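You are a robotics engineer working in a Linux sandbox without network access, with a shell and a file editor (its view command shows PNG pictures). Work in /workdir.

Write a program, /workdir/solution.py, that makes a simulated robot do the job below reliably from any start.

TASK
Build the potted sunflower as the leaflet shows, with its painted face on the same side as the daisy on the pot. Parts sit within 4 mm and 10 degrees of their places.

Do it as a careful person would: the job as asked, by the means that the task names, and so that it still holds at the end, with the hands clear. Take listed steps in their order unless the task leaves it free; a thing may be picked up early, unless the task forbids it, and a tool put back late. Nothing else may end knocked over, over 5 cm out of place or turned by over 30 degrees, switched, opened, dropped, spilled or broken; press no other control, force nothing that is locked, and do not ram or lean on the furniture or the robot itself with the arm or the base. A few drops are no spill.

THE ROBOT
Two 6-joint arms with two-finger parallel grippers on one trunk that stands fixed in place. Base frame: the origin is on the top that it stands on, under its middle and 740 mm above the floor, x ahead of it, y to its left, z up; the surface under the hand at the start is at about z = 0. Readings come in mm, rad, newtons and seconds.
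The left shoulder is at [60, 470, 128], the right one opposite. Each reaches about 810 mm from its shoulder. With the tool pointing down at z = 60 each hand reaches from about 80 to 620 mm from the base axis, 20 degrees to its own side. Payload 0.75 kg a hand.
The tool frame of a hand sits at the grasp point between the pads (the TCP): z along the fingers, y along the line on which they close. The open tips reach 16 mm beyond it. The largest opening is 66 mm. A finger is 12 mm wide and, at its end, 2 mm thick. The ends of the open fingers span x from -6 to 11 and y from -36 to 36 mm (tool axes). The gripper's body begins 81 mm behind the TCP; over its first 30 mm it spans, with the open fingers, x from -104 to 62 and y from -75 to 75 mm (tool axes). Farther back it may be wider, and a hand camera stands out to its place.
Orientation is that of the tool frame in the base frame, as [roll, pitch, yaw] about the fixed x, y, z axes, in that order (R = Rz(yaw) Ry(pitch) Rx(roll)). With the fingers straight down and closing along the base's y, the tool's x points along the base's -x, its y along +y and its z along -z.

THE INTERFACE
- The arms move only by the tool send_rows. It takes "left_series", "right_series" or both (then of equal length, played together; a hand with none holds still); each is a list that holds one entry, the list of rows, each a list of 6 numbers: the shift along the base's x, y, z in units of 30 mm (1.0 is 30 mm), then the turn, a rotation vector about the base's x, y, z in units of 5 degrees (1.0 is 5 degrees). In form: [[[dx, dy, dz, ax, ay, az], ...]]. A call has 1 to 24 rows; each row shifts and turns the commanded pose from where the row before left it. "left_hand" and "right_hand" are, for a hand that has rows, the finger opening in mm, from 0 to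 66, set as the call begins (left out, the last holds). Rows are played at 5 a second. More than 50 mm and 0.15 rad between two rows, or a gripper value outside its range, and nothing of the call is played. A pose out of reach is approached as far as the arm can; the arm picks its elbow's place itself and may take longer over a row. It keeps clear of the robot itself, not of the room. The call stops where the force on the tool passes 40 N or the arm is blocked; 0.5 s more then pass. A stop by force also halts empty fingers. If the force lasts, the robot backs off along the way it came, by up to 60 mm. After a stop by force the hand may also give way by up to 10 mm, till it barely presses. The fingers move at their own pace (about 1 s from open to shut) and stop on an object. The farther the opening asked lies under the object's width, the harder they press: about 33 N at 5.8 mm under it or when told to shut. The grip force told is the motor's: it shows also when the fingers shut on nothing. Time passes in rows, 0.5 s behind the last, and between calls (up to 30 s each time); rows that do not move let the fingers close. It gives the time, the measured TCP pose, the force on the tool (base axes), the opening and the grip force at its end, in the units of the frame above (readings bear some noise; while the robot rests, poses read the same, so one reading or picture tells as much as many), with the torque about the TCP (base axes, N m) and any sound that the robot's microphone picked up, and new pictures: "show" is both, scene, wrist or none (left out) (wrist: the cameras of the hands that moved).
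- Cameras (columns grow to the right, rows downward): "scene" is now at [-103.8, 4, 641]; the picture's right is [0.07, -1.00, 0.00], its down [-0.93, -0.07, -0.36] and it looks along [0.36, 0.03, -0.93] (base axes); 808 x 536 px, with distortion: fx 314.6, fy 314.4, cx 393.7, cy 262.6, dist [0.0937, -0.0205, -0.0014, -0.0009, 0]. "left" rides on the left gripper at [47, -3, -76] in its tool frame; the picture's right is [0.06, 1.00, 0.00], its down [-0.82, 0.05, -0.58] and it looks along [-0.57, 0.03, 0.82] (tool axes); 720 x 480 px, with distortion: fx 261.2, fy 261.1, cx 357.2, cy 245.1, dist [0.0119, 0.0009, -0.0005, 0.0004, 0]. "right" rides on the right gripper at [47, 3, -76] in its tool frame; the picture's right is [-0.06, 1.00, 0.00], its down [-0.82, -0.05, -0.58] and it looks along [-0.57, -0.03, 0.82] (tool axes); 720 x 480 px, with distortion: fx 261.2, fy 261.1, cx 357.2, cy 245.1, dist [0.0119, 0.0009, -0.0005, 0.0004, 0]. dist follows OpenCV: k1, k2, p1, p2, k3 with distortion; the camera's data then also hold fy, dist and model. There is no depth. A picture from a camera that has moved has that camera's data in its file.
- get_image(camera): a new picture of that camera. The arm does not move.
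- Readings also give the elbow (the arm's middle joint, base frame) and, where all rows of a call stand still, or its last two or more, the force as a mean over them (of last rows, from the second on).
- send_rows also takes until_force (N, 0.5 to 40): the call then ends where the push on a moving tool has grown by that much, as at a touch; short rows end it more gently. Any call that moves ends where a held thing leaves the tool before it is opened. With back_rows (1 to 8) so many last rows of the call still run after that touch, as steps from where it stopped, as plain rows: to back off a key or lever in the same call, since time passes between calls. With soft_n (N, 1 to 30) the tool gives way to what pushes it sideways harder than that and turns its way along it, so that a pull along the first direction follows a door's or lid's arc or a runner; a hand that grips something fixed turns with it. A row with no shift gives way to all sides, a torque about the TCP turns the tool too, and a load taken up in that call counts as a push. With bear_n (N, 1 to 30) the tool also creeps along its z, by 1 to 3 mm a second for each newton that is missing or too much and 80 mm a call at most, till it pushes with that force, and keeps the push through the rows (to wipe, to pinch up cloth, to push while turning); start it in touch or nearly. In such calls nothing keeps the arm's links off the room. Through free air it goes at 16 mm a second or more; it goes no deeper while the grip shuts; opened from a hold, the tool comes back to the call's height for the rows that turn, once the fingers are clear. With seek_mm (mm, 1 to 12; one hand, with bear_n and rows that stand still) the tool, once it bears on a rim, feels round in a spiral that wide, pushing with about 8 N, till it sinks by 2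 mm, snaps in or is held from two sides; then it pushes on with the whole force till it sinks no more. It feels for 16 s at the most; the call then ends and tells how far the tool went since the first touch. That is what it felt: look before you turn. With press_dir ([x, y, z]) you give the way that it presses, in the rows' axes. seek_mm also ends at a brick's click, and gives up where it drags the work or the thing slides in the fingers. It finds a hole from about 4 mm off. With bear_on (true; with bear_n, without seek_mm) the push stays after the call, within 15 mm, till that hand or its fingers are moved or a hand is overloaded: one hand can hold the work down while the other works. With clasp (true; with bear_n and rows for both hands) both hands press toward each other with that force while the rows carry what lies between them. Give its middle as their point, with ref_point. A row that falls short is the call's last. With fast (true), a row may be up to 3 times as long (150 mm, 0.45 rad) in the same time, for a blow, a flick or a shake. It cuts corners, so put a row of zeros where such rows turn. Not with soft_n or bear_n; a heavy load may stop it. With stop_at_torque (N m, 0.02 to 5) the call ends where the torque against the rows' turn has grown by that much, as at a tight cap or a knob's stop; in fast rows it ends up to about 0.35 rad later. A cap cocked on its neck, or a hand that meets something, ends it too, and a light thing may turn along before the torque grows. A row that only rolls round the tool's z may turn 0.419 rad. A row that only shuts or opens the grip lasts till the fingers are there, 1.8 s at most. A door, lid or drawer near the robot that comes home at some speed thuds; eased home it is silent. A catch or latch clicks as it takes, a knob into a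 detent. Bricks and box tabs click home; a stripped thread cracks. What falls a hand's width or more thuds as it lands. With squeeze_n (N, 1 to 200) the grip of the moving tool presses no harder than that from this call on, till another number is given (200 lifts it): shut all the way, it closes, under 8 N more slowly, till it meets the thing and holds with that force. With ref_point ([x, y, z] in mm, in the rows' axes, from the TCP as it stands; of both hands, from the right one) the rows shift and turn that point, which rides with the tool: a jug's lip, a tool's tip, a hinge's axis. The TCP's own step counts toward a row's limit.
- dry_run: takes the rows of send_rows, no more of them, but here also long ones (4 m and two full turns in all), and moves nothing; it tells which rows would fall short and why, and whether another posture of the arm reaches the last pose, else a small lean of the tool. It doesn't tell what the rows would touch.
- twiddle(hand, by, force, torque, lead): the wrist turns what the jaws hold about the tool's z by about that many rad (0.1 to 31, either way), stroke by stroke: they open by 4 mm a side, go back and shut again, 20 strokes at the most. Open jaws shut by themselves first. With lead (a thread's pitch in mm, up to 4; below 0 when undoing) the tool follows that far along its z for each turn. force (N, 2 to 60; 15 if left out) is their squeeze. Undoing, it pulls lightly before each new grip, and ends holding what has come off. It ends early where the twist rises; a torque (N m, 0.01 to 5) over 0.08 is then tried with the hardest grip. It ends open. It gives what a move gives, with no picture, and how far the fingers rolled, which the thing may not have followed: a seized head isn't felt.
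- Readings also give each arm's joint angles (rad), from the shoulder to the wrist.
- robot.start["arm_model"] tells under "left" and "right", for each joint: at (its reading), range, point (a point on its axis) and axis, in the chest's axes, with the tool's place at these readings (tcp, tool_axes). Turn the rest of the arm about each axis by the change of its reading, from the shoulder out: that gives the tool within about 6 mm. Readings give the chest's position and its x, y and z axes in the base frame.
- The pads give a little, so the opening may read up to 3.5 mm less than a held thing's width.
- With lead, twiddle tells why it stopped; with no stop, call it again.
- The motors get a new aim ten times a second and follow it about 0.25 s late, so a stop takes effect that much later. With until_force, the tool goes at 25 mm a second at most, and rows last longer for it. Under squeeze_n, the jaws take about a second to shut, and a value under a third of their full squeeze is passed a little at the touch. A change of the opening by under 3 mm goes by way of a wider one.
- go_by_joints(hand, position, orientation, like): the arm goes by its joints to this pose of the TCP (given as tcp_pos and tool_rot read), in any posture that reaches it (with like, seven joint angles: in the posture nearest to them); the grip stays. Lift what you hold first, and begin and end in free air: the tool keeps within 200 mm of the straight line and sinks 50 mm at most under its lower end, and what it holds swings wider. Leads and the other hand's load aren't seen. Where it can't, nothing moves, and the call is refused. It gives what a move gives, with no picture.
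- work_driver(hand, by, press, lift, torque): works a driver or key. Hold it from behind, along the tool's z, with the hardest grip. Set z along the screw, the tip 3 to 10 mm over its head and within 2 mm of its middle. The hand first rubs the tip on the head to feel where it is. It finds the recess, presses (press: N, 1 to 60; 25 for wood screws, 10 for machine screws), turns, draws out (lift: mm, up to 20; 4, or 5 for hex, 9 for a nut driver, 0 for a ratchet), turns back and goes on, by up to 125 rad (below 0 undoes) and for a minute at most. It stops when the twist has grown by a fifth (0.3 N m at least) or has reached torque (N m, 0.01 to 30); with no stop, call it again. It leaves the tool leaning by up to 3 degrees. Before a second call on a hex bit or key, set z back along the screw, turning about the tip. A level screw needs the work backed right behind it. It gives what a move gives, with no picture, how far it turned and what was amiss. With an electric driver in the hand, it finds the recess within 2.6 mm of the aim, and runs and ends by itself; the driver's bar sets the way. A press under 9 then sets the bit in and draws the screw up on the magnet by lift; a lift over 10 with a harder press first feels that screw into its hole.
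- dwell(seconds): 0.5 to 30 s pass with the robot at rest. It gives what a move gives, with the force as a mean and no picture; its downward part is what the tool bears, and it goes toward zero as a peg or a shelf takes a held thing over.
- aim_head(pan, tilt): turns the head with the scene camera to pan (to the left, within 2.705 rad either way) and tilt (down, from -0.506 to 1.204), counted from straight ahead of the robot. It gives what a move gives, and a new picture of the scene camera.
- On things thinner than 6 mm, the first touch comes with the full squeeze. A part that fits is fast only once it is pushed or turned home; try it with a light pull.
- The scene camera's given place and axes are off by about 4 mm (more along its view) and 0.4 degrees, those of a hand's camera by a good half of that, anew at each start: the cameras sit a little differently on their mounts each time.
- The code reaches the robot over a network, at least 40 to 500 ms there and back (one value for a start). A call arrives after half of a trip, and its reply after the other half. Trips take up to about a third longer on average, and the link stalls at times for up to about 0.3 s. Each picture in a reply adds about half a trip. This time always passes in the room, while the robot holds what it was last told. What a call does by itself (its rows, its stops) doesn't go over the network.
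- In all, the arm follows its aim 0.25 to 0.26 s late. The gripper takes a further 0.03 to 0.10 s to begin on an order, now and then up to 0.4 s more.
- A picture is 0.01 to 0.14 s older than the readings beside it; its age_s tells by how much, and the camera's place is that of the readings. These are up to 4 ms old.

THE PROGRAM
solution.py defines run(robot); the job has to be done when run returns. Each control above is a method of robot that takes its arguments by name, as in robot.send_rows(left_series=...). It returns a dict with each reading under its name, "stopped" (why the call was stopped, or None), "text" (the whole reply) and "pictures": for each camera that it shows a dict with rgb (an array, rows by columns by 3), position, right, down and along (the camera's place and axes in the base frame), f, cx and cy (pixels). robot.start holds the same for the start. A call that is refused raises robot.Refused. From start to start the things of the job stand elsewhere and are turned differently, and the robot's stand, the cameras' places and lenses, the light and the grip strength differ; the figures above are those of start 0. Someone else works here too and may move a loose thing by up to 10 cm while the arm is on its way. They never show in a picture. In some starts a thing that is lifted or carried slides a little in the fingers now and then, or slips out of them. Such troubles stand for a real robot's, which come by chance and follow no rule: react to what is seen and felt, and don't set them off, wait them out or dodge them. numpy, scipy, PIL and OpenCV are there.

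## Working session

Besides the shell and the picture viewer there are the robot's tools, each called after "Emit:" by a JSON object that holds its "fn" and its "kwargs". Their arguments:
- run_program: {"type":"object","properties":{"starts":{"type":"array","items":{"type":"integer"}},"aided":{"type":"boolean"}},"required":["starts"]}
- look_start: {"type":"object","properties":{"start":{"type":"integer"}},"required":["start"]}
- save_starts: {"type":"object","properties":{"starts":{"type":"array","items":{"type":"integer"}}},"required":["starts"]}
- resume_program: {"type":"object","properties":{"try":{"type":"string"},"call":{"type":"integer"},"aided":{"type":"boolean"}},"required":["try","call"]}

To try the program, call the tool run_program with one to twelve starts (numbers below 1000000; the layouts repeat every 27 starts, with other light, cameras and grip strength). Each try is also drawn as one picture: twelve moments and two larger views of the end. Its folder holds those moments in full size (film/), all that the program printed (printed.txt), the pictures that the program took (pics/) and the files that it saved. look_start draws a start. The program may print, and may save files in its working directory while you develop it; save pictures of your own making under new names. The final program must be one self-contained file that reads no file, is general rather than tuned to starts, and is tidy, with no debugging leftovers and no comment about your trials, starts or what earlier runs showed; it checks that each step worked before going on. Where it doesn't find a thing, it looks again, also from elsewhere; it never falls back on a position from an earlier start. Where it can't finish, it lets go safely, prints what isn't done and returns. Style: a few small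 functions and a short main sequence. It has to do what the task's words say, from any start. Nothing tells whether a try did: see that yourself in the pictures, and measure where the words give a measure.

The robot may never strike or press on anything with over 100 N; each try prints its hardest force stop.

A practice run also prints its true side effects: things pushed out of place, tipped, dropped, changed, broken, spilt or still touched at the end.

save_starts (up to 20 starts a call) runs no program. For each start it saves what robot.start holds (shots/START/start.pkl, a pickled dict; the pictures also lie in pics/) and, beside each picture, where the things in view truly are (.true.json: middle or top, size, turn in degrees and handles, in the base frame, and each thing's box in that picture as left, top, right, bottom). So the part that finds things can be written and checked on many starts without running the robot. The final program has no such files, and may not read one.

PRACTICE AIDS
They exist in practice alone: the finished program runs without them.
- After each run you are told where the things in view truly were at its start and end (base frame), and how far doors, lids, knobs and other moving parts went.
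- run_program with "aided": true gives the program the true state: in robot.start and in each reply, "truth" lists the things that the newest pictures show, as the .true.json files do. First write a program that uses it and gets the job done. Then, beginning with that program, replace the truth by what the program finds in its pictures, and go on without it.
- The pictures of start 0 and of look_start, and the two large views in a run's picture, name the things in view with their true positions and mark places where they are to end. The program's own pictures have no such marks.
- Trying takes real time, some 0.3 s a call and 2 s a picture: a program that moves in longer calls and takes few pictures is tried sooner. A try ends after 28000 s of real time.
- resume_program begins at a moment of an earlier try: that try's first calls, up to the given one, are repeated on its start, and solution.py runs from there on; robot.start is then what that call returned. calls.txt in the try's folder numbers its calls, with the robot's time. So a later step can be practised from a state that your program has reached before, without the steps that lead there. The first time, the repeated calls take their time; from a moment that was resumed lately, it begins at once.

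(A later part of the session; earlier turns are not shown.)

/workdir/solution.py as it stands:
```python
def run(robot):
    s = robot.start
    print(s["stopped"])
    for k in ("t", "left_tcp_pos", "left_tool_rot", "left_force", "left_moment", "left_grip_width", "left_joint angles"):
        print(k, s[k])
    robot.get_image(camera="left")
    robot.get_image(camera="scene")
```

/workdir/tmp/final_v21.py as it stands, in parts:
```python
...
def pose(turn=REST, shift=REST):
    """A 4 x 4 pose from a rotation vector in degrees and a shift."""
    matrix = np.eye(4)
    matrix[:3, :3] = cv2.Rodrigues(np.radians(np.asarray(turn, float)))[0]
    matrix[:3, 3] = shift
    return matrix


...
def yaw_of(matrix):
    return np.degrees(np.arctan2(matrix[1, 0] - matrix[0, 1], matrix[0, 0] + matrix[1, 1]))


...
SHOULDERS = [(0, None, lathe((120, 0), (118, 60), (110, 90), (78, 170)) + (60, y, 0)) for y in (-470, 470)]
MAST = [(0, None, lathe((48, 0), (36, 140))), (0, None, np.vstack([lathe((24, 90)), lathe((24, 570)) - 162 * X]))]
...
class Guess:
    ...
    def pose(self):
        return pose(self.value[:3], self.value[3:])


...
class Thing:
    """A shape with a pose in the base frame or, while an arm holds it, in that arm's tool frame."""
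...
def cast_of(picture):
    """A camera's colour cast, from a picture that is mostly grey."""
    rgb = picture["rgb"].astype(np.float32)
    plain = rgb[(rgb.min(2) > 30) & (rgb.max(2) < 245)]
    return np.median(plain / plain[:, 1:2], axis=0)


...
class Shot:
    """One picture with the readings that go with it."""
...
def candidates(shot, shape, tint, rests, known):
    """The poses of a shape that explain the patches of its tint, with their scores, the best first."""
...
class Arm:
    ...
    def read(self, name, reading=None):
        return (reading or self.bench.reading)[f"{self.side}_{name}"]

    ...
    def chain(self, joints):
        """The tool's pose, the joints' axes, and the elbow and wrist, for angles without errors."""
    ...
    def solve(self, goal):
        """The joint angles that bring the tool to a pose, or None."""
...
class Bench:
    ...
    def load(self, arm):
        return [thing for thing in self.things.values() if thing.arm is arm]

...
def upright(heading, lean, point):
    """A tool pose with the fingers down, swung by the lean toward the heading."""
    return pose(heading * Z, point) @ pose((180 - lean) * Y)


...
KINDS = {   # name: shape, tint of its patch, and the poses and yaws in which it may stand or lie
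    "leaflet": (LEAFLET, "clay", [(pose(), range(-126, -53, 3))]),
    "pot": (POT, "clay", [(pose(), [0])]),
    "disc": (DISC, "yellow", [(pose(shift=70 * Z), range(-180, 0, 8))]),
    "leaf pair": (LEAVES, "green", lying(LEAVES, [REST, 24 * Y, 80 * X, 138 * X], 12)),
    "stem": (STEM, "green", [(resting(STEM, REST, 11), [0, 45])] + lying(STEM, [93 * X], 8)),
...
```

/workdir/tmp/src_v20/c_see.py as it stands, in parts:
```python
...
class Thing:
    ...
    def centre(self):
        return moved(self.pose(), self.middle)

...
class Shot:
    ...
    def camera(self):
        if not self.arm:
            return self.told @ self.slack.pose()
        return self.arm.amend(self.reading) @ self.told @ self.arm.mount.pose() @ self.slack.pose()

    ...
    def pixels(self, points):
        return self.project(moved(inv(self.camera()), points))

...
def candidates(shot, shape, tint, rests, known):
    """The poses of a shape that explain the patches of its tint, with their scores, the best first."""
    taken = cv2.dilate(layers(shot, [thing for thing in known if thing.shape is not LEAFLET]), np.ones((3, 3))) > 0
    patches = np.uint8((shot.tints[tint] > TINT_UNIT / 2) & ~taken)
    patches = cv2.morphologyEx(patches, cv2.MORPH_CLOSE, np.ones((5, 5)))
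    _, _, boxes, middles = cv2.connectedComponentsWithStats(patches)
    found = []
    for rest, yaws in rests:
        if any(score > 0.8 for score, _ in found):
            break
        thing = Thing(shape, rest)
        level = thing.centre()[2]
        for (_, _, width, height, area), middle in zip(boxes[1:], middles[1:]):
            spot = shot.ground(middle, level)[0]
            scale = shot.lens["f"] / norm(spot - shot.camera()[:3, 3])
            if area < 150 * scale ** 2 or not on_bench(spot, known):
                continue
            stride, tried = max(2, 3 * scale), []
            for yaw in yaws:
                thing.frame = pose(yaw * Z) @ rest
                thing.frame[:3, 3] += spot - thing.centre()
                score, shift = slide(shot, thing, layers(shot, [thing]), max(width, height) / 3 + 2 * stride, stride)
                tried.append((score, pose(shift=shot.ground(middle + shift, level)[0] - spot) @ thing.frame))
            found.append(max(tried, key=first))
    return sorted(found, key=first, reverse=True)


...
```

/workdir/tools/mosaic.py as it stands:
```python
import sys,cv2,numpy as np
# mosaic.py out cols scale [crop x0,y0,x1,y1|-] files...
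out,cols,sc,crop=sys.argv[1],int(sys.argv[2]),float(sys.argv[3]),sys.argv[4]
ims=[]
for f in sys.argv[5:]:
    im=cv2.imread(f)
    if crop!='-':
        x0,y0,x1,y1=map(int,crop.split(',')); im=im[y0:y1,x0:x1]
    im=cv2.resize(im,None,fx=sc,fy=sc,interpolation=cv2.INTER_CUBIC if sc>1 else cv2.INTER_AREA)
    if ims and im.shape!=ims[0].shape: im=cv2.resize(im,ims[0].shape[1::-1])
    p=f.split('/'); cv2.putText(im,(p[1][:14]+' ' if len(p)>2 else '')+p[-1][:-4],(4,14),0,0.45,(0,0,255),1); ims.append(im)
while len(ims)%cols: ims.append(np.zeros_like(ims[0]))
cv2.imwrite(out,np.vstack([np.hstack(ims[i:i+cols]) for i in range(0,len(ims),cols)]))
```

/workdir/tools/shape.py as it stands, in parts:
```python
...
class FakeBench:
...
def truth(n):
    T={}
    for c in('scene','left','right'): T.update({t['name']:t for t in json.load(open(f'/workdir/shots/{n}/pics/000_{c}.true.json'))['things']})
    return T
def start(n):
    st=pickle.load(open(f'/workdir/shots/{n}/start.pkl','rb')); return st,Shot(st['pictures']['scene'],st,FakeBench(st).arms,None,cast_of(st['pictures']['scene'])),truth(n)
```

Emit:
{"fn": "resume_program", "kwargs": {"try": "041_start431", "call": 347}}

```text
start 431: the program ran to its end; ended at 663 s after 2 calls; force stops 0; side effects: pf disc is still touched; picture: runs/043_start431/film.png
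truly, at the start (base frame, mm): daisy pot middle [180.0, 65.0, 36.0], turned -103.0 degrees; square stem middle [198.0, -115.0, 86.0], turned -90.0 degrees; leaf pair middle [25.0, -220.0, 16.0], turned 31.0 degrees; disc clip middle [156.0, -291.0, 21.0], turned 13.0 degrees; sunflower disc middle [123.0, 290.0, 70.0], turned -115.0 degrees; sunflower leaflet middle [383.0, 76.0, 133.0], turned -89.0 degrees; flower parts board middle [148.0, -170.0, 20.0], turned -90.0 degrees; sunflower disc holder middle [125.0, 289.0, 16.0], turned -115.0 degrees; brush box middle [270.0, -723.0, 10.0], turned 1.0 degrees
truly, at the end (base frame, mm): daisy pot middle [180.0, 65.0, 36.0], turned -103.0 degrees; square stem middle [180.0, 66.0, 112.0], turned -13.0 degrees; leaf pair middle [179.0, 66.0, 115.0], turned 77.0 degrees; disc clip middle [179.0, 66.0, 192.0], turned -104.0 degrees; sunflower disc middle [112.0, 293.0, 70.0], turned -116.0 degrees; sunflower disc holder middle [115.0, 292.0, 16.0], turned -116.0 degrees; sunflower leaflet middle [383.0, 76.0, 133.0], turned -89.0 degrees; brush box middle [270.0, -723.0, 10.0], turned 1.0 degrees; flower parts board middle [147.0, -173.0, 20.0], turned -90.0 degrees
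None
t 662.6
left_tcp_pos [111.6, 289.8, 84.3]
left_tool_rot [3.077, -0.103, 1.094]
left_force [-0.3, -1.8, 4.2]
left_moment [-0.02, -0.02, -0.04]
left_grip_width 0.0
left_joint angles [1.412, -0.421, 0.0, 2.491, -0.126, 1.122, -0.581]
```

```bash
cd /workdir && cp tmp/final_v21.py solution.py && R=runs/041_start431; python tools/mosaic.py tmp/m.png 5 2 160,250,320,370 $(ls $R/pics/*scene.png | awk 'NR>1') $(ls runs/043_start431/pics/*scene.png)
```

```text
(no output)
```

View /workdir/tmp/m.png

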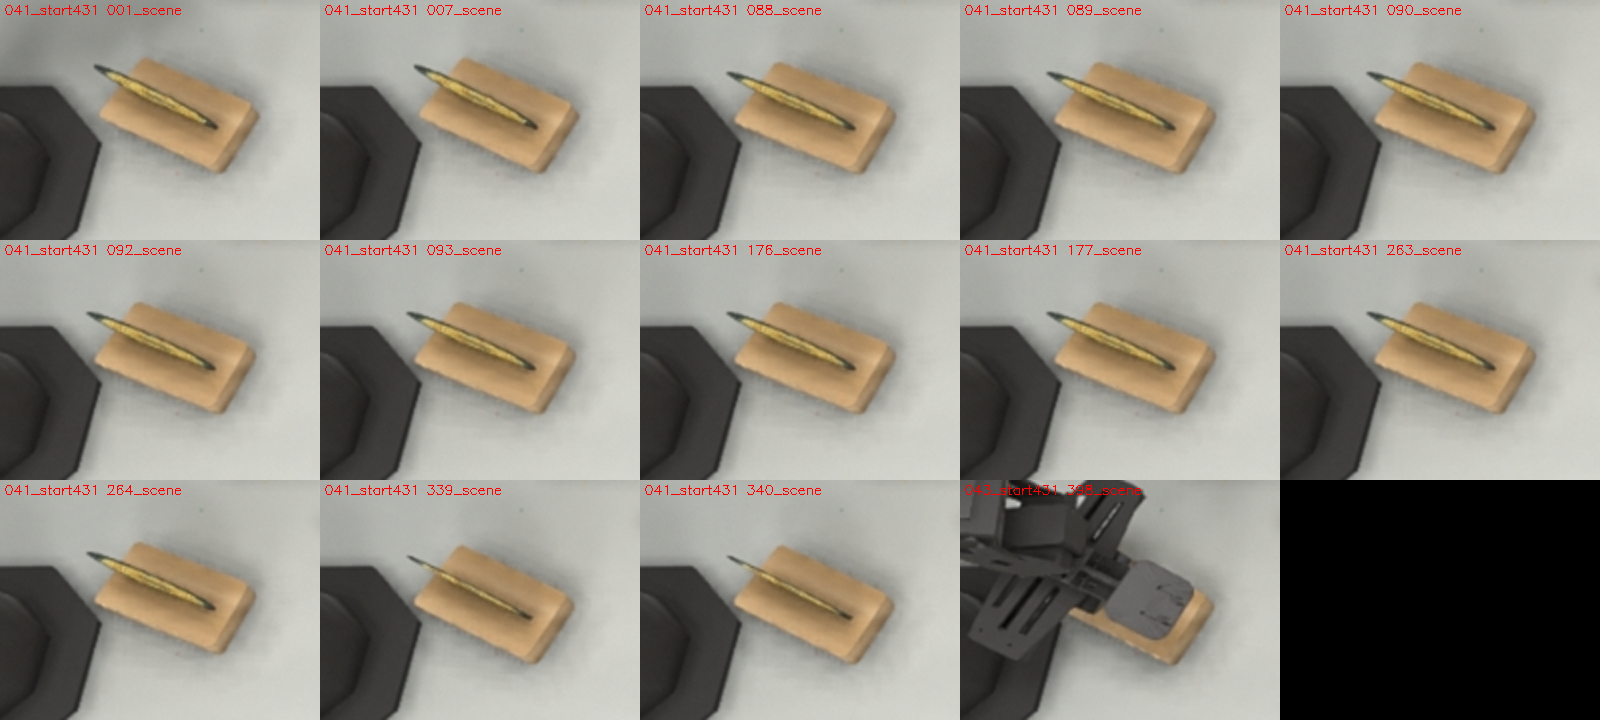

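```bash
cd /workdir && sed -n 40,100p tools/shape.py
```

```text
                    D=np.array([(sup(v[k][2])-sup(full[k][2]))/0.05 for v in var]).T if var else np.zeros((len(o),len(p)))
                    rows.append(np.c_[np.c_[np.cross(pt,sl),sl]@lev,D,np.ones(len(o))][th]); mis.append(o[th])
            t.shape=full
        rows=np.vstack(rows);mis=np.concatenate(mis); val=np.concatenate([g.value for g in guesses]+[p-p0,[0]]); step=val*0
        for scale in np.geomspace(reach,0.7,5):
            w=rows.T/(1+((mis-rows@step)/scale)**2)**2/.36; step=np.linalg.solve(w@rows+np.diag(spread**-2.),w@mis-val/spread**2)
        for g,c in zip(guesses,step[:6*len(guesses)].reshape(-1,6)): g.value+=c
        p+=step[6*len(guesses):-1]
    for t,f in makers.items(): t.shape=f(p)
    print('p',p,'swell',step[-1].round(2),'med px',np.median(abs(mis-rows@step)).round(3),'n',len(mis))
    return p
import json
class FakeBench:
    def __init__(b,st):
        b.robot=b; b.start=b.reading=st; b.arms=[Arm(b,s) for s in('left','right')]
def truth(n):
    T={}
    for c in('scene','left','right'): T.update({t['name']:t for t in json.load(open(f'/workdir/shots/{n}/pics/000_{c}.true.json'))['things']})
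    return T
def start(n):
    st=pickle.load(open(f'/workdir/shots/{n}/start.pkl','rb')); return st,Shot(st['pictures']['scene'],st,FakeBench(st).arms,None,cast_of(st['pictures']['scene'])),truth(n)
```

```bash
cd /workdir && cmp solution.py tmp/final_v21.py && cat > tmp/disc431.py <<'E'
exec(open('/workdir/tools/shape.py').read())
import glob
def pic(f):
    d=json.load(open(f[:-4]+'.json')); d['rgb']=cv2.imread(f)[...,::-1].copy(); return d
def parked(st):
    b=FakeBench(st); r=dict(st)
    for a in b.arms:
        q=a.solve(upright(0,0,(310,np.sign(a.shoulder[1])*440,290))); T=a.chain(q)[0]
        r[a.side+'_joint angles']=np.insert(q,2,0); r[a.side+'_tcp_pos']=T[:3,3]; r[a.side+'_tool_rot']=Rotation.from_matrix(T[:3,:3]).as_euler('xyz')
    b.reading=r; return b,r
def scene(run,f):
    n=int(run.split('start')[1])%27; st=pickle.load(open(f'/workdir/shots/{n}/start.pkl','rb')); b,r=parked(st)
    return Shot(pic(f),r,b.arms,None,cast_of(pic(run+'/pics/000_scene.png'))),truth(n)
if __name__=='__main__':
  for run in sys.argv[1:]:
    for f in sorted(glob.glob(run+'/pics/*_scene.png'))[2:]:
        sh,T=scene(run,f); known=[Thing(MAST+SHOULDERS,pose())]
        for k in ('leaflet','pot'): known.append(Thing(KINDS[k][0],candidates(sh,*KINDS[k],known)[0][1]))
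        c=candidates(sh,*KINDS['disc'],known)
        print(f,T['sunflower disc']['centre'],T['sunflower disc']['yaw'],[(round(float(s),2),m[:2,3].round(),round(yaw_of(m))) for s,m in c[:3]],flush=True)
E
python tmp/disc431.py runs/041_start431
```

```text
runs/041_start431/pics/007_scene.png [123.0, 290.0, 70.0] -115.0 [(0.45, array([ 87., 311.]), -116)]
runs/041_start431/pics/088_scene.png [123.0, 290.0, 70.0] -115.0 [(0.54, array([ 85., 316.]), -124)]
runs/041_start431/pics/089_scene.png [123.0, 290.0, 70.0] -115.0 [(0.54, array([ 85., 316.]), -124)]
runs/041_start431/pics/090_scene.png [123.0, 290.0, 70.0] -115.0 [(0.55, array([ 85., 316.]), -124)]
runs/041_start431/pics/092_scene.png [123.0, 290.0, 70.0] -115.0 [(0.56, array([ 85., 315.]), -124)]
runs/041_start431/pics/093_scene.png [123.0, 290.0, 70.0] -115.0 [(0.54, array([ 85., 317.]), -124)]
runs/041_start431/pics/176_scene.png [123.0, 290.0, 70.0] -115.0 [(0.54, array([ 85., 317.]), -124)]
runs/041_start431/pics/177_scene.png [123.0, 290.0, 70.0] -115.0 [(0.55, array([ 85., 317.]), -124)]
runs/041_start431/pics/263_scene.png [123.0, 290.0, 70.0] -115.0 [(0.56, array([ 85., 315.]), -124)]
runs/041_start431/pics/264_scene.png [123.0, 290.0, 70.0] -115.0 [(0.54, array([ 85., 316.]), -124)]
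runs/041_start431/pics/339_scene.png [123.0, 290.0, 70.0] -115.0 []
runs/041_start431/pics/340_scene.png [123.0, 290.0, 70.0] -115.0 []
```

```bash
cd /workdir && cat > tmp/discall.py <<'E'
__name__='x'
exec(open('/workdir/tmp/disc431.py').read())
import time
NAMES={'pot':'daisy pot','stem':'square stem','leaf pair':'leaf pair','clip':'disc clip','disc':'sunflower disc','leaflet':'sunflower leaflet'}
runs=sorted([r for r in glob.glob('runs/03[4-8]_start*')+glob.glob('runs/041_start*') if len(glob.glob(r+'/pics/*_scene.png'))>3],key=lambda r:int(r.split('start')[1])%27)
for run in runs[int(sys.argv[1])::2]:
    f=sorted(glob.glob(run+'/pics/*_scene.png'))[2]
    sh,T=scene(run,f); known=[Thing(MAST+SHOULDERS,pose())]; out=[]
    for k in KINDS:
        c=candidates(sh,*KINDS[k],known)
        if not c or c[0][0]<=0.42: out.append(f'{k} NONE {c and c[0][0]}'); continue
        th=Thing(KINDS[k][0],c[0][1]); known.append(th)
        if NAMES[k] in T:
            t=T[NAMES[k]]; p=th.pose()[:2,3] if k=='leaflet' else th.centre()[:2]
            out.append(f"{k} {c[0][0]:.2f} {norm(p-t['centre'][:2]):3.0f}mm"+(f" {(yaw_of(th.pose())-t['yaw']+90)%180-90:3.0f}d" if k in('disc','leaflet') else ''))
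    t=T['sunflower disc']; eye=sh.camera()[:3,3]-t['centre']; n=(pose(t['yaw']*Z)@pose(-3*X))[:3,1]
    print(int(run.split('start')[1])%27,run[5:],f'view {np.degrees(np.arcsin(-eye@n/norm(eye))):.0f} |',' | '.join(out),flush=True)
E
(python tmp/discall.py 0 > tmp/d0.txt 2>&1 &) ; python tmp/discall.py 1 > tmp/d1.txt 2>&1; sleep 8; cat tmp/d0.txt tmp/d1.txt | sort -n
```

```text
0 038_start324 view 32 | leaflet 0.70   2mm  -1d | pot 0.85   5mm | disc 0.95   2mm  -1d | leaf pair 0.69   8mm | stem 0.91   5mm | clip 0.82   5mm
0 041_start405 view 32 | leaflet 0.78   6mm  -1d | pot 0.87   6mm | disc 0.98   6mm  -1d | leaf pair 0.68  13mm | stem 0.91   7mm | clip 0.84   7mm
1 038_start325 view 27 | leaflet 0.85   9mm   1d | pot 0.89   9mm | disc 0.92   6mm   0d | leaf pair 0.85   5mm | stem 0.90   8mm | clip 0.84   9mm
1 038_start81001 view 27 | leaflet 0.79   3mm   1d | pot 0.88   1mm | disc 0.94   1mm   0d | leaf pair 0.85   6mm | stem 0.84   4mm | clip 0.81   3mm
1 041_start406 view 27 | leaflet 0.81   9mm   1d | pot 0.87   7mm | disc 0.86   6mm   0d | leaf pair 0.85   7mm | stem 0.88   8mm | clip 0.84   9mm
2 038_start326 view 30 | leaflet 0.81   5mm   0d | pot 0.86   4mm | disc 0.94   8mm  -1d | leaf pair 0.85   5mm | stem 0.93   3mm | clip 0.90  10mm
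2 041_start407 view 30 | leaflet 0.87   2mm   0d | pot 0.85   2mm | disc 0.97   4mm  -1d | leaf pair 0.86   6mm | stem 0.91   5mm | clip 0.91  12mm
5 038_start54005 view 32 | leaflet 0.90   8mm   1d | pot 0.89   6mm | disc 0.93  10mm  -1d | leaf pair 0.95   2mm | stem 0.94   6mm | clip 0.89   4mm
8 038_start54008 view 25 | leaflet 0.81   7mm  -2d | pot 0.85   7mm | disc 0.87  10mm  -2d | leaf pair 0.89   2mm | stem 0.95   7mm | clip 0.84   7mm
8 041_start413 view 25 | leaflet 0.85  10mm   1d | pot 0.80   9mm | disc 0.90   8mm  -2d | leaf pair 0.90  12mm | stem 0.94   6mm | clip 0.83   6mm
14 038_start54014 view 34 | leaflet 0.91   5mm   1d | pot 0.89   3mm | disc 0.98   8mm   1d | leaf pair 0.80   2mm | stem 0.91   4mm | clip 0.89   5mm
14 038_start81014 view 34 | leaflet 0.80   4mm   1d | pot 0.90   4mm | disc 0.96   2mm   1d | leaf pair 0.73   5mm | stem 0.94   2mm | clip 0.91   7mm
14 041_start419 view 34 | leaflet 0.80  11mm  -2d | pot 0.88  13mm | disc 0.97  15mm   1d | leaf pair 0.74  16mm | stem 0.91  12mm | clip 0.90  10mm
14 041_start446 view 34 | leaflet 0.76   5mm   1d | pot 0.89   2mm | disc 0.96   2mm   1d | leaf pair 0.71   3mm | stem 0.89   0mm | clip 0.89   6mm
14 041_start473 view 34 | leaflet 0.74   8mm   1d | pot 0.81   6mm | disc 0.93  10mm   1d | leaf pair 0.73   3mm | stem 0.92   5mm | clip 0.85   5mm
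15 041_start420 view 32 | leaflet 0.91   7mm   0d | pot 0.95   4mm | disc 0.89   8mm  -2d | leaf pair 0.74   7mm | stem 0.94   6mm | clip 0.84   3mm
17 038_start54017 view 12 | pot 0.95   4mm | disc 0.58   4mm   3d | leaf pair 0.86   4mm | stem 0.88   2mm | clip 0.87   3mm
18 038_start54018 view 28 | leaflet 0.85   9mm   0d | pot 0.87  12mm | disc 0.91   8mm  -3d | leaf pair 0.78  12mm | stem 0.92  12mm | clip 0.96  17mm
18 041_start423 view 28 | leaflet 0.91   8mm   0d | pot 0.90   8mm | disc 0.91   7mm  -3d | leaf pair 0.83   6mm | stem 0.95   6mm | clip 0.87  15mm
20 038_start54020 view 31 | pot 0.86   6mm | disc 0.98   4mm  -1d | leaf pair 0.69   2mm | stem 0.93   5mm | clip 0.86   9mm
23 041_start428 view 32 | leaflet 0.83   7mm   0d | pot 0.88   9mm | disc 0.92   7mm   1d | leaf pair 0.62   7mm | stem 0.91   7mm | clip 0.82   9mm
25 038_start54025 view 38 | leaflet 0.83   3mm   1d | pot 0.78   6mm | disc 0.94   4mm  -3d | leaf pair 0.86   2mm | stem 0.94   3mm | clip 0.83   8mm
25 041_start430 view 38 | leaflet 0.78  11mm   1d | pot 0.81  10mm | disc 0.92   9mm  -3d | leaf pair 0.80  10mm | stem 0.89  10mm | clip 0.90  13mm
26 041_start431 view 9 | leaflet 0.71   4mm  -1d | pot 0.78   1mm | disc 0.45  41mm  -1d | leaf pair 0.73   2mm | stem 0.91   3mm | clip 0.88   6mm
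```

```bash
cd /workdir && ls runs | tr '\n' ' ' | fold -w 220; echo; ls runs/037_start323 runs/037_start323/pics 2>&1 | head; cat > tmp/views.py <<'E'
exec(open('/workdir/tools/shape.py').read())
for n in list(range(27))+list(range(1000,1040)):
    st,sh,T=start(n); t=T.get('sunflower disc')
    if not t: print(n,'none'); continue
    eye=sh.camera()[:3,3]-t['centre']; nn=(pose(t['yaw']*Z)@pose(-3*X))[:3,1]; v=np.degrees(np.arcsin(-eye@nn/norm(eye)))
    c=candidates(sh,*KINDS['disc'],[Thing(LEAFLET,pose(T['sunflower leaflet']['yaw']*Z,T['sunflower leaflet']['centre'][:2]+[0]))] if 'sunflower leaflet' in T else [])
    if v<22 or not c or norm(c[0][1][:2,3]-t['centre'][:2])>15: print(n,n%27,f'view {v:.0f}',c and f"{c[0][0]:.2f} {norm(c[0][1][:2,3]-t['centre'][:2]):.0f}mm {(yaw_of(c[0][1])-t['yaw']+90)%180-90:.0f}d")
E
python tmp/views.py
```

```text
002_start1 004_start2 005_start13 005_start8 006_start13 007_start13 008_start13 009_start13 010_start13 011_start13 012_start0 012_start13 012_start21 012_start25 013_start21 014_start0 014_start1 014_start14 014_start1
7 014_start18 014_start20 014_start25 014_start5 015_start17 016_start0 016_start1 016_start14 016_start20 016_start5 016_start9 017_start0 017_start1 017_start14 017_start20 017_start5 017_start9 018_start17 018_start2 
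018_start3 018_start4 018_start5 018_start8 019_start10 019_start11 019_start6 019_start7 019_start8 019_start9 020_start39 020_start40 020_start42 020_start43 020_start45 020_start52 023_start39 023_start40 023_start42 
023_start43 023_start45 023_start52 024_start39 024_start46 024_start48 024_start49 024_start50 024_start52 025_start1020 025_start35 025_start38 025_start51 025_start53 026_start27 026_start28 026_start29 026_start30 02
6_start31 026_start32 027_start33 027_start34 027_start36 027_start37 027_start41 027_start44 028_start54 028_start55 028_start56 028_start57 028_start58 028_start60 029_start61 029_start62 029_start63 029_start64 029_st
art66 029_start69 030_start63 031_start69 032_start100 032_start101 032_start102 032_start103 032_start104 032_start105 033_start200 033_start201 033_start202 033_start203 033_start204 033_start205 033_start206 033_start
207 033_start208 033_start209 033_start210 033_start211 034_start212 034_start213 034_start214 034_start215 034_start216 034_start217 034_start218 034_start219 034_start220 034_start221 034_start222 034_start223 035_star
t224 035_start225 035_start226 035_start227 035_start228 035_start229 035_start230 035_start231 035_start232 035_start233 035_start234 035_start238 036_start300 036_start301 036_start302 036_start303 036_start304 036_sta
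rt305 036_start306 036_start307 036_start308 036_start309 036_start310 036_start311 037_start312 037_start313 037_start314 037_start315 037_start316 037_start317 037_start318 037_start319 037_start320 037_start321 037_st
art322 037_start323 038_start324 038_start325 038_start326 038_start54005 038_start54008 038_start54014 038_start54017 038_start54018 038_start54020 038_start54025 038_start81001 038_start81014 039_start81014 040_start81
014 041_start405 041_start406 041_start407 041_start413 041_start419 041_start420 041_start423 041_start428 041_start430 041_start431 041_start446 041_start473 042_start431 043_start431 
ls: cannot access 'runs/037_start323/pics': No such file or directory
runs/037_start323:
calls.txt
film.png
printed.txt
solution.py
3 3 view 14 0.69 4mm -3d
4 4 view 19 0.86 7mm 1d
10 10 view 16 0.67 7mm -5d
12 12 view 15 0.88 5mm -1d
13 13 view 9 0.57 4mm -2d
16 16 view 10 0.61 4mm 0d
17 17 view 12 0.58 8mm -5d
19 19 view 18 0.74 16mm -3d
21 21 view 19 0.72 6mm -5d
24 24 view 22 0.88 9mm -3d
26 26 view 10 0.54 16mm -1d
1002 3 view 14 0.63 5mm -3d
1003 4 view 21 0.88 1mm 1d
1009 10 view 16 0.70 11mm -5d
1011 12 view 16 0.86 6mm -1d
1012 13 view 10 0.50 9mm -2d
1015 16 view 11 0.62 4mm 0d
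1016 17 view 13 0.55 8mm -5d
1018 19 view 19 0.82 3mm -3d
1020 21 view 20 0.79 7mm -5d
1023 24 view 22 0.86 3mm -3d
1025 26 view 10 0.61 7mm -1d
1029 3 view 15 0.69 9mm -3d
1030 4 view 20 0.87 5mm 1d
1036 10 view 16 0.72 9mm -5d
1038 12 view 15 0.75 6mm -1d
1039 13 view 9 []
```

```bash
cd /workdir && cat > tmp/disc_try.py <<'E'
__name__='x'
exec(open('/workdir/tmp/disc431.py').read())
import re,time
cases=[]
for n in list(range(27))+list(range(1000,1040)):
    st,sh,T=start(n)
    if 'sunflower disc' in T: cases.append((str(n),sh,T))
print('tilts',sorted({T['sunflower disc']['tilt'] for _,_,T in cases}))
for run in glob.glob('runs/038_start*')+glob.glob('runs/041_start*'):
    fs=sorted(glob.glob(run+'/pics/*_scene.png'))
    for f in fs[2:3]+(fs[3:4]+fs[-3:-1] if '431' in run else []): cases.append((run[14:]+f[-14:-10],*scene(run,f)))
base=re.search(r'def candidates.*?\n\n\n',src,re.S)[0]
def variant(label,rests,reach=None):
    exec(base.replace('max(width, height) / 3',reach) if reach else base,globals()); bad=[]; errs=[]; t0=time.time(); sc=[]
    for name,sh,T in cases:
        t=T['sunflower disc']; known=[Thing(LEAFLET,pose(T['sunflower leaflet']['yaw']*Z,T['sunflower leaflet']['centre'][:2]+[0]))] if 'sunflower leaflet' in T else []
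        c=candidates(sh,DISC,'yellow',rests,known)
        if not c or c[0][0]<=.42: bad.append(f'{name}:none{c and round(float(c[0][0]),2)}'); continue
        e=norm(c[0][1][:2,3]-t['centre'][:2]); y=abs((yaw_of(c[0][1])-t['yaw']+90)%180-90); errs.append((e,y)); sc.append(c[0][0])
        if e>16 or y>8: bad.append(f'{name}:{c[0][0]:.2f}/{e:.0f}mm/{y:.0f}d')
    print(label,f'{(time.time()-t0)/len(cases):.2f}s','err50/95',np.percentile(errs,[50,95],axis=0).ravel(),'score min/10%',np.percentile(sc,[0,10]),bad,flush=True)
up=[(pose(shift=70*Z),range(-180,0,8))]; lean=[(pose(l*X,70*Z),range(-180,0,4)) for l in (-3,3)]
variant('now',up)
variant('sqrt',up,'area ** 0.5 / 3')
variant('lean',lean)
variant('lean1',lean[:1])
variant('lean+sqrt',lean,'area ** 0.5 / 3')
variant('lean1+sqrt',lean[:1],'area ** 0.5 / 3')
variant('up4+sqrt',[(pose(shift=70*Z),range(-180,0,4))],'area ** 0.5 / 3')
E
python tmp/disc_try.py
```

```text
tilts [93]
now 0.07s err50/95 [ 5.75  1.   15.35  5.  ] score min/10% [0.45 0.61] ['19:0.74/16mm/3d', '26:0.54/16mm/1d', '1039:none[]', '431/007:0.45/41mm/1d', '431/088:0.54/46mm/9d', '431/264:0.54/46mm/9d', '431/339:none[]']
sqrt 0.05s err50/95 [ 5.82  1.   12.62  5.  ] score min/10% [0.45 0.61] ['13:0.53/23mm/2d', '19:0.74/16mm/3d', '26:0.54/16mm/1d', '1039:none[]', '431/007:0.45/21mm/1d', '431/339:none[]']
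lean 0.17s err50/95 [ 5.75  3.   12.21  8.  ] score min/10% [0.52 0.67] ['0:0.90/7mm/9d', '20:0.85/6mm/9d', '21:0.82/19mm/5d', '1019:0.90/5mm/9d', '1039:none[]', '54020/007:0.87/4mm/9d', '431/339:none[]']
lean1 0.13s err50/95 [ 6.31  5.   16.52  9.  ] score min/10% [0.46 0.58] ['0:0.90/7mm/9d', '20:0.85/6mm/9d', '21:0.71/20mm/5d', '1018:0.79/18mm/3d', '1019:0.90/5mm/9d', '1039:none[]', '54020/007:0.87/4mm/9d', '431/007:0.46/25mm/15d', '431/088:0.51/29mm/11d', '431/264:0.51/26mm/15d', '431/339:none[]']
lean+sqrt 0.12s err50/95 [ 5.87  3.   12.54  8.  ] score min/10% [0.52 0.67] ['0:0.90/7mm/9d', '20:0.85/6mm/9d', '21:0.82/19mm/5d', '1019:0.90/5mm/9d', '1039:none[]', '54020/007:0.87/4mm/9d', '431/339:none[]']
lean1+sqrt 0.09s err50/95 [ 6.31  5.   16.52  9.  ] score min/10% [0.45 0.58] ['0:0.90/7mm/9d', '13:0.48/30mm/2d', '20:0.85/6mm/9d', '21:0.71/20mm/5d', '1018:0.79/18mm/3d', '1019:0.90/5mm/9d', '1039:none[]', '54020/007:0.87/4mm/9d', '431/088:0.47/23mm/11d', '431/264:0.47/23mm/11d', '431/339:none[]']
up4+sqrt 0.09s err50/95 [ 5.66  1.   10.07  3.  ] score min/10% [0.49 0.61] ['13:0.53/23mm/2d', '1039:none[]', '431/339:none[]']
```

```bash
cd /workdir && sed -i '/^variant(/d' tmp/disc_try.py && cat >> tmp/disc_try.py <<'E'
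variant('+3',lean[1:])
variant('+3 sqrt',lean[1:],'area ** 0.5 / 3')
variant('+3 sqrt/2',lean[1:],'area ** 0.5 / 2')
variant('+3,-3',lean[::-1])
variant('+3,-3 sqrt',lean[::-1],'area ** 0.5 / 3')
variant('+3 step3',[(pose(3*X,70*Z),range(-180,0,3))])
variant('+3 step3 sqrt',[(pose(3*X,70*Z),range(-180,0,3))],'area ** 0.5 / 3')
variant('+3 step2 sqrt',[(pose(3*X,70*Z),range(-180,0,2))],'area ** 0.5 / 3')
E
python tmp/disc_try.py; python tools/mosaic.py tmp/m.png 3 2.5 170,150,400,360 shots/1039/pics/000_scene.png shots/13/pics/000_scene.png shots/1012/pics/000_scene.png shots/16/pics/000_scene.png shots/26/pics/000_scene.png shots/17/pics/000_scene.png
```

```text
tilts [93]
+3 0.13s err50/95 [ 6.24  1.   11.29  5.  ] score min/10% [0.52 0.67] ['21:0.82/19mm/5d', '1039:none[]', '431/339:none[]']
+3 sqrt 0.09s err50/95 [ 6.27  1.   12.    5.  ] score min/10% [0.52 0.67] ['21:0.82/19mm/5d', '1039:none[]', '431/339:none[]']
+3 sqrt/2 0.10s err50/95 [ 6.27  1.   12.    5.  ] score min/10% [0.52 0.67] ['21:0.82/19mm/5d', '1039:none[]', '431/339:none[]']
+3,-3 0.14s err50/95 [ 6.24  1.   11.29  5.  ] score min/10% [0.52 0.67] ['21:0.82/19mm/5d', '1039:none[]', '431/339:none[]']
+3,-3 sqrt 0.11s err50/95 [ 6.27  1.   12.    5.  ] score min/10% [0.52 0.67] ['21:0.82/19mm/5d', '1039:none[]', '431/339:none[]']
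+3 step3 0.16s err50/95 [ 6.45  1.   12.26  3.  ] score min/10% [0.55 0.67] ['1039:none[]', '431/339:none[]']
+3 step3 sqrt 0.12s err50/95 [ 6.5   1.   12.78  3.  ] score min/10% [0.55 0.67] ['1039:none[]', '431/339:none[]']
+3 step2 sqrt 0.17s err50/95 [ 6.45  1.   11.67  3.  ] score min/10% [0.55 0.68] ['1039:none[]', '431/339:none[]']
```

View /workdir/tmp/m.png

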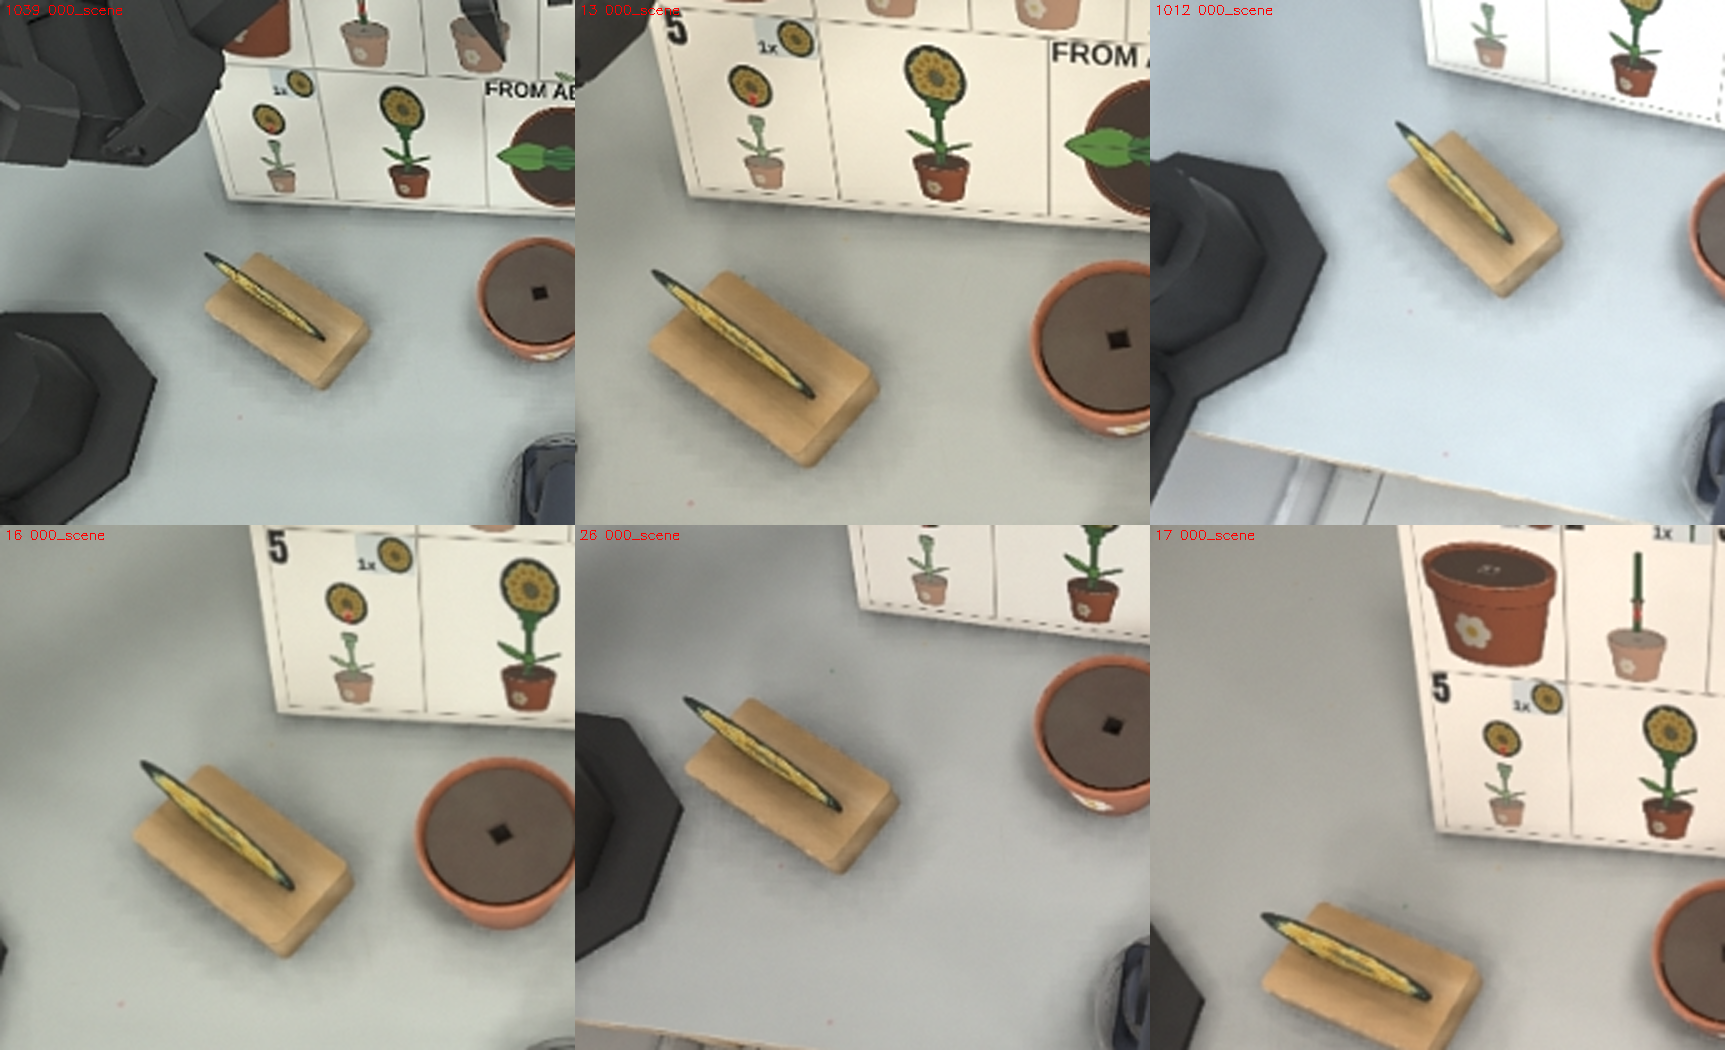

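```bash
cd /workdir && sed -i '/^variant(/d' tmp/disc_try.py && cat >> tmp/disc_try.py <<'E'
exec(base.replace('area < 150','area < 15'),globals())
for name,sh,T in cases:
    t=T['sunflower disc']; known=[Thing(LEAFLET,pose(T['sunflower leaflet']['yaw']*Z,T['sunflower leaflet']['centre'][:2]+[0]))] if 'sunflower leaflet' in T else [Thing(LEAFLET,candidates(sh,*KINDS['leaflet'],[])[0][1])]
    known+=[Thing(POT,pose(shift=T['daisy pot']['centre'][:2]+[0]))]
    p=cv2.morphologyEx(np.uint8(sh.tints['yellow']>32),cv2.MORPH_CLOSE,np.ones((5,5))); _,_,bx,md=cv2.connectedComponentsWithStats(p); px=sh.pixels(np.array(t['centre']))
    s=sh.lens['f']/norm(t['centre']-sh.camera()[:3,3]); ar=[round(b[4]/s**2) for b,m in zip(bx[1:],md[1:]) if norm(m-px)<25]
    c=candidates(sh,DISC,'yellow',[(pose(3*X,70*Z),range(-180,0,3))],known)
    if max(ar+[0])<700 or len(c)>1: print(name,ar,[(round(float(s),2),round(norm(m[:2,3]-t['centre'][:2]))) for s,m in c[:5]],len(c))
E
python tmp/disc_try.py
```

```text
tilts [93]
0 [4219] [(0.99, 8), (0.72, 363)] 2
1 [3551] [(0.95, 8), (0.64, 396), (0.39, 464), (0.37, 475), (0.34, 514)] 6
2 [3587] [(0.97, 6), (0.7, 323)] 2
3 [1573] [(0.74, 4), (0.6, 401)] 2
4 [3162] [(0.87, 1), (0.72, 374), (0.48, 489), (0.43, 501), (0.42, 495)] 7
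5 [3746] [(0.98, 8), (0.73, 363), (0.69, 362), (0.52, 334), (0.46, 318)] 5
6 [3359] [(0.96, 8), (0.65, 335), (0.37, 463), (0.37, 410), (0.21, 425)] 5
7 [3223] [(0.92, 7), (0.72, 357), (0.45, 361), (0.45, 448), (0.4, 408)] 7
8 [3514] [(0.99, 5), (0.64, 375), (0.35, 483), (0.25, 413)] 4
9 [2714] [(0.9, 7), (0.67, 324)] 2
10 [1997] [(0.67, 372), (0.66, 7), (0.45, 430)] 3
11 [4284] [(1.0, 4), (0.63, 394), (0.32, 415), (0.27, 423)] 4
13 [280, 181] [(0.63, 3), (0.58, 4), (0.41, 309), (0.37, 476)] 4
14 [4218] [(0.97, 11), (0.67, 355), (0.42, 443), (0.39, 387), (0.31, 330)] 6
15 [3899] [(0.94, 6), (0.65, 336)] 2
16 [857] [(0.66, 6), (0.61, 342)] 2
17 [1096] [(0.71, 4), (0.61, 380), (0.57, 393)] 3
18 [4081] [(0.97, 5), (0.73, 362), (0.71, 363), (0.45, 402), (0.43, 409)] 8
19 [2682] [(0.78, 8), (0.68, 382), (0.5, 405), (0.49, 413), (0.35, 415)] 8
20 [4267] [(0.92, 4), (0.61, 330), (0.41, 435), (0.41, 408), (0.37, 444)] 7
21 [2312] [(0.83, 6), (0.66, 355), (0.32, 376), (0.29, 392)] 4
22 [3992] [(0.92, 15), (0.67, 384)] 2
23 [4749] [(0.98, 8), (0.67, 370)] 2
24 [2948] [(0.93, 8), (0.68, 359), (0.31, 482), (0.29, 490)] 4
25 [5987] [(1.0, 7), (0.65, 418), (0.34, 415), (0.28, 453), (0.24, 445)] 5
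26 [766] [(0.66, 2), (0.64, 397), (0.63, 407)] 3
1000 [3506] [(0.94, 3), (0.65, 390), (0.37, 462), (0.37, 528), (0.37, 462)] 5
1001 [3527] [(0.99, 2), (0.7, 319)] 2
1002 [1993] [(0.7, 9), (0.65, 407)] 2
1003 [2583] [(0.91, 4), (0.68, 371), (0.68, 388), (0.33, 496)] 4
1004 [3760] [(0.96, 2), (0.68, 364), (0.67, 359), (0.54, 323)] 4
1005 [3698] [(1.0, 10), (0.71, 339), (0.7, 340), (0.69, 337), (0.4, 467)] 7
1006 [3197] [(0.92, 7), (0.73, 368), (0.49, 354), (0.44, 367), (0.31, 431)] 7
1007 [3413] [(0.96, 7), (0.72, 377), (0.68, 378), (0.46, 458), (0.4, 401)] 10
1008 [2880] [(0.93, 11), (0.69, 332), (0.33, 348), (0.25, 385)] 4
1009 [1972] [(0.76, 9), (0.62, 364), (0.4, 425)] 3
1010 [4157] [(1.0, 6), (0.61, 399), (0.39, 423), (0.33, 424)] 4
1011 [1594] [(0.9, 2), (0.63, 336)] 2
1012 [482, 43] [(0.57, 4), (0.41, 469), (0.4, 48), (0.37, 456), (0.35, 477)] 5
1013 [4440] [(0.96, 6), (0.67, 361)] 2
1014 [4096] [(0.95, 5), (0.66, 332)] 2
1015 [863] [(0.74, 338), (0.57, 4), (0.49, 378)] 3
1016 [1214] [(0.65, 377), (0.64, 5), (0.37, 428)] 3
1017 [3401] [(0.99, 3), (0.69, 359), (0.44, 404), (0.42, 404), (0.41, 397)] 8
1018 [2218] [(0.93, 2), (0.29, 461), (0.26, 460)] 3
1019 [4513] [(0.97, 7), (0.66, 337), (0.47, 391), (0.42, 438), (0.32, 418)] 5
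1020 [2349] [(0.87, 12), (0.71, 339), (0.41, 376), (0.35, 367), (0.32, 382)] 5
1021 [4127] [(0.97, 14), (0.71, 394), (0.7, 392)] 3
1022 [4417] [(0.96, 9), (0.69, 367)] 2
1023 [3134] [(0.91, 4), (0.7, 369), (0.7, 367), (0.39, 463), (0.3, 494)] 5
1024 [5709] [(0.99, 8), (0.66, 404), (0.64, 416), (0.24, 442)] 4
1025 [960] [(0.7, 8), (0.63, 405), (0.62, 412)] 3
1027 [4175] [(1.0, 3), (0.64, 396), (0.63, 384)] 3
1028 [3962] [(1.0, 6), (0.56, 331)] 2
1029 [1694] [(0.75, 8), (0.66, 396)] 2
1030 [2459] [(0.92, 9), (0.73, 368), (0.47, 483), (0.43, 431), (0.42, 478)] 6
1031 [3822] [(0.98, 12), (0.73, 356), (0.67, 373), (0.66, 353), (0.5, 339)] 7
1032 [4166] [(0.98, 8), (0.26, 453)] 2
1033 [3173] [(0.93, 2), (0.73, 365), (0.72, 357), (0.47, 363), (0.43, 415)] 8
1034 [3171] [(0.99, 6), (0.64, 359), (0.63, 361), (0.43, 435), (0.37, 389)] 6
1035 [2669] [(0.93, 7), (0.73, 313), (0.72, 322), (0.48, 367)] 4
1036 [1945] [(0.84, 9), (0.69, 368)] 2
1037 [4439] [(0.98, 6), (0.65, 393), (0.4, 412), (0.39, 419), (0.36, 414)] 5
1038 [1859] [(0.78, 11), (0.68, 330)] 2
1039 [22, 125, 49, 44] [(0.57, 5), (0.49, 5), (0.48, 9), (0.45, 458), (0.42, 481)] 7
324/007 [4034] [(0.99, 5), (0.63, 352)] 2
54020/007 [3925] [(0.98, 4), (0.69, 329), (0.46, 433), (0.33, 450)] 4
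54014/007 [4580] [(0.98, 3), (0.67, 363)] 2
325/007 [3866] [(0.99, 11), (0.61, 376), (0.6, 385), (0.38, 459)] 4
81001/007 [3967] [(0.97, 3), (0.62, 396), (0.28, 521), (0.23, 502)] 4
326/007 [3472] [(1.0, 2), (0.7, 337), (0.35, 464)] 3
54008/007 [3506] [(0.95, 13), (0.68, 369), (0.67, 366), (0.45, 453)] 4
54025/007 [5554] [(0.99, 7), (0.67, 413)] 2
54018/007 [3724] [(1.0, 11), (0.66, 364)] 2
54005/007 [4374] [(1.0, 6), (0.72, 358), (0.72, 365), (0.45, 340), (0.42, 320)] 5
81014/007 [4635] [(0.99, 6), (0.71, 363), (0.66, 362), (0.26, 454)] 4
54017/006 [1081] [(0.73, 7), (0.67, 383)] 2
407/007 [3551] [(0.96, 3), (0.66, 320), (0.38, 420)] 3
405/007 [4349] [(0.99, 6), (0.66, 349)] 2
473/007 [4485] [(0.99, 10), (0.67, 368), (0.64, 366)] 3
430/007 [5047] [(1.0, 13), (0.34, 411)] 2
420/007 [4148] [(0.96, 8), (0.65, 317), (0.34, 418)] 3
419/007 [4920] [(0.97, 15), (0.66, 351), (0.64, 352)] 3
446/007 [4670] [(0.99, 6), (0.72, 365), (0.24, 450)] 3
423/007 [3988] [(0.99, 8), (0.67, 367), (0.44, 412), (0.32, 368)] 4
431/007 [726] [(0.66, 409), (0.55, 6), (0.25, 460)] 3
431/088 [717] [(0.65, 411), (0.6, 4), (0.25, 460)] 3
431/264 [691] [(0.6, 4)] 1
431/339 [] [] 0
413/007 [3411] [(0.96, 7), (0.64, 376), (0.46, 451), (0.36, 484), (0.33, 409)] 5
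428/007 [4222] [(1.0, 11), (0.64, 366)] 2
406/007 [3915] [(0.98, 10), (0.68, 380), (0.4, 457), (0.31, 463)] 4
```

```bash
cd /workdir && python - <<'E'
s=open('tmp/disc_try.py').read(); s=s[:s.index("exec(base.replace('area < 150'")]
s+='''
exec(base.replace('area < 150','area < 40').replace('found.append(max(tried, key=first))','found.append((*max(tried, key=first),area/scale**2))').replace('for score, _ in found','for score, *_ in found'),globals())
F=[]
for name,sh,T in cases:
    t=T['sunflower disc']; known=[Thing(LEAFLET,pose(T['sunflower leaflet']['yaw']*Z,T['sunflower leaflet']['centre'][:2]+[0]))] if 'sunflower leaflet' in T else [Thing(LEAFLET,candidates(sh,*KINDS['leaflet'],[])[0][1])]
    known+=[Thing(POT,pose(shift=T['daisy pot']['centre'][:2]+[0]))]
    F+=[(round(a),round(float(s),2),name) for s,m,a in candidates(sh,DISC,'yellow',[(pose(3*X,70*Z),range(-180,0,3))],known) if norm(m[:2,3]-t['centre'][:2])>30 and s>.42]
print(sorted(F)[::-1][:25])
'''
open('tmp/disc_try2.py','w').write(s)
E
python tmp/disc_try2.py
```

```text
tilts [93]
[(142, 0.66, '1031'), (116, 0.67, '1004'), (95, 0.69, '5'), (77, 0.74, '1015'), (75, 0.68, '19'), (74, 0.72, '54005/007'), (71, 0.71, '18'), (70, 0.7, '1005'), (70, 0.42, '14'), (68, 0.65, '6'), (68, 0.45, '1039'), (64, 0.73, '5'), (62, 0.65, '1016'), (61, 0.67, '22'), (61, 0.66, '431/007'), (61, 0.65, '25'), (60, 0.73, '1030'), (60, 0.69, '54020/007'), (59, 0.69, '1036'), (58, 0.66, '405/007'), (58, 0.65, '1037'), (57, 0.65, '431/088'), (52, 0.45, '10'), (51, 0.72, '4'), (51, 0.72, '0')]
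```

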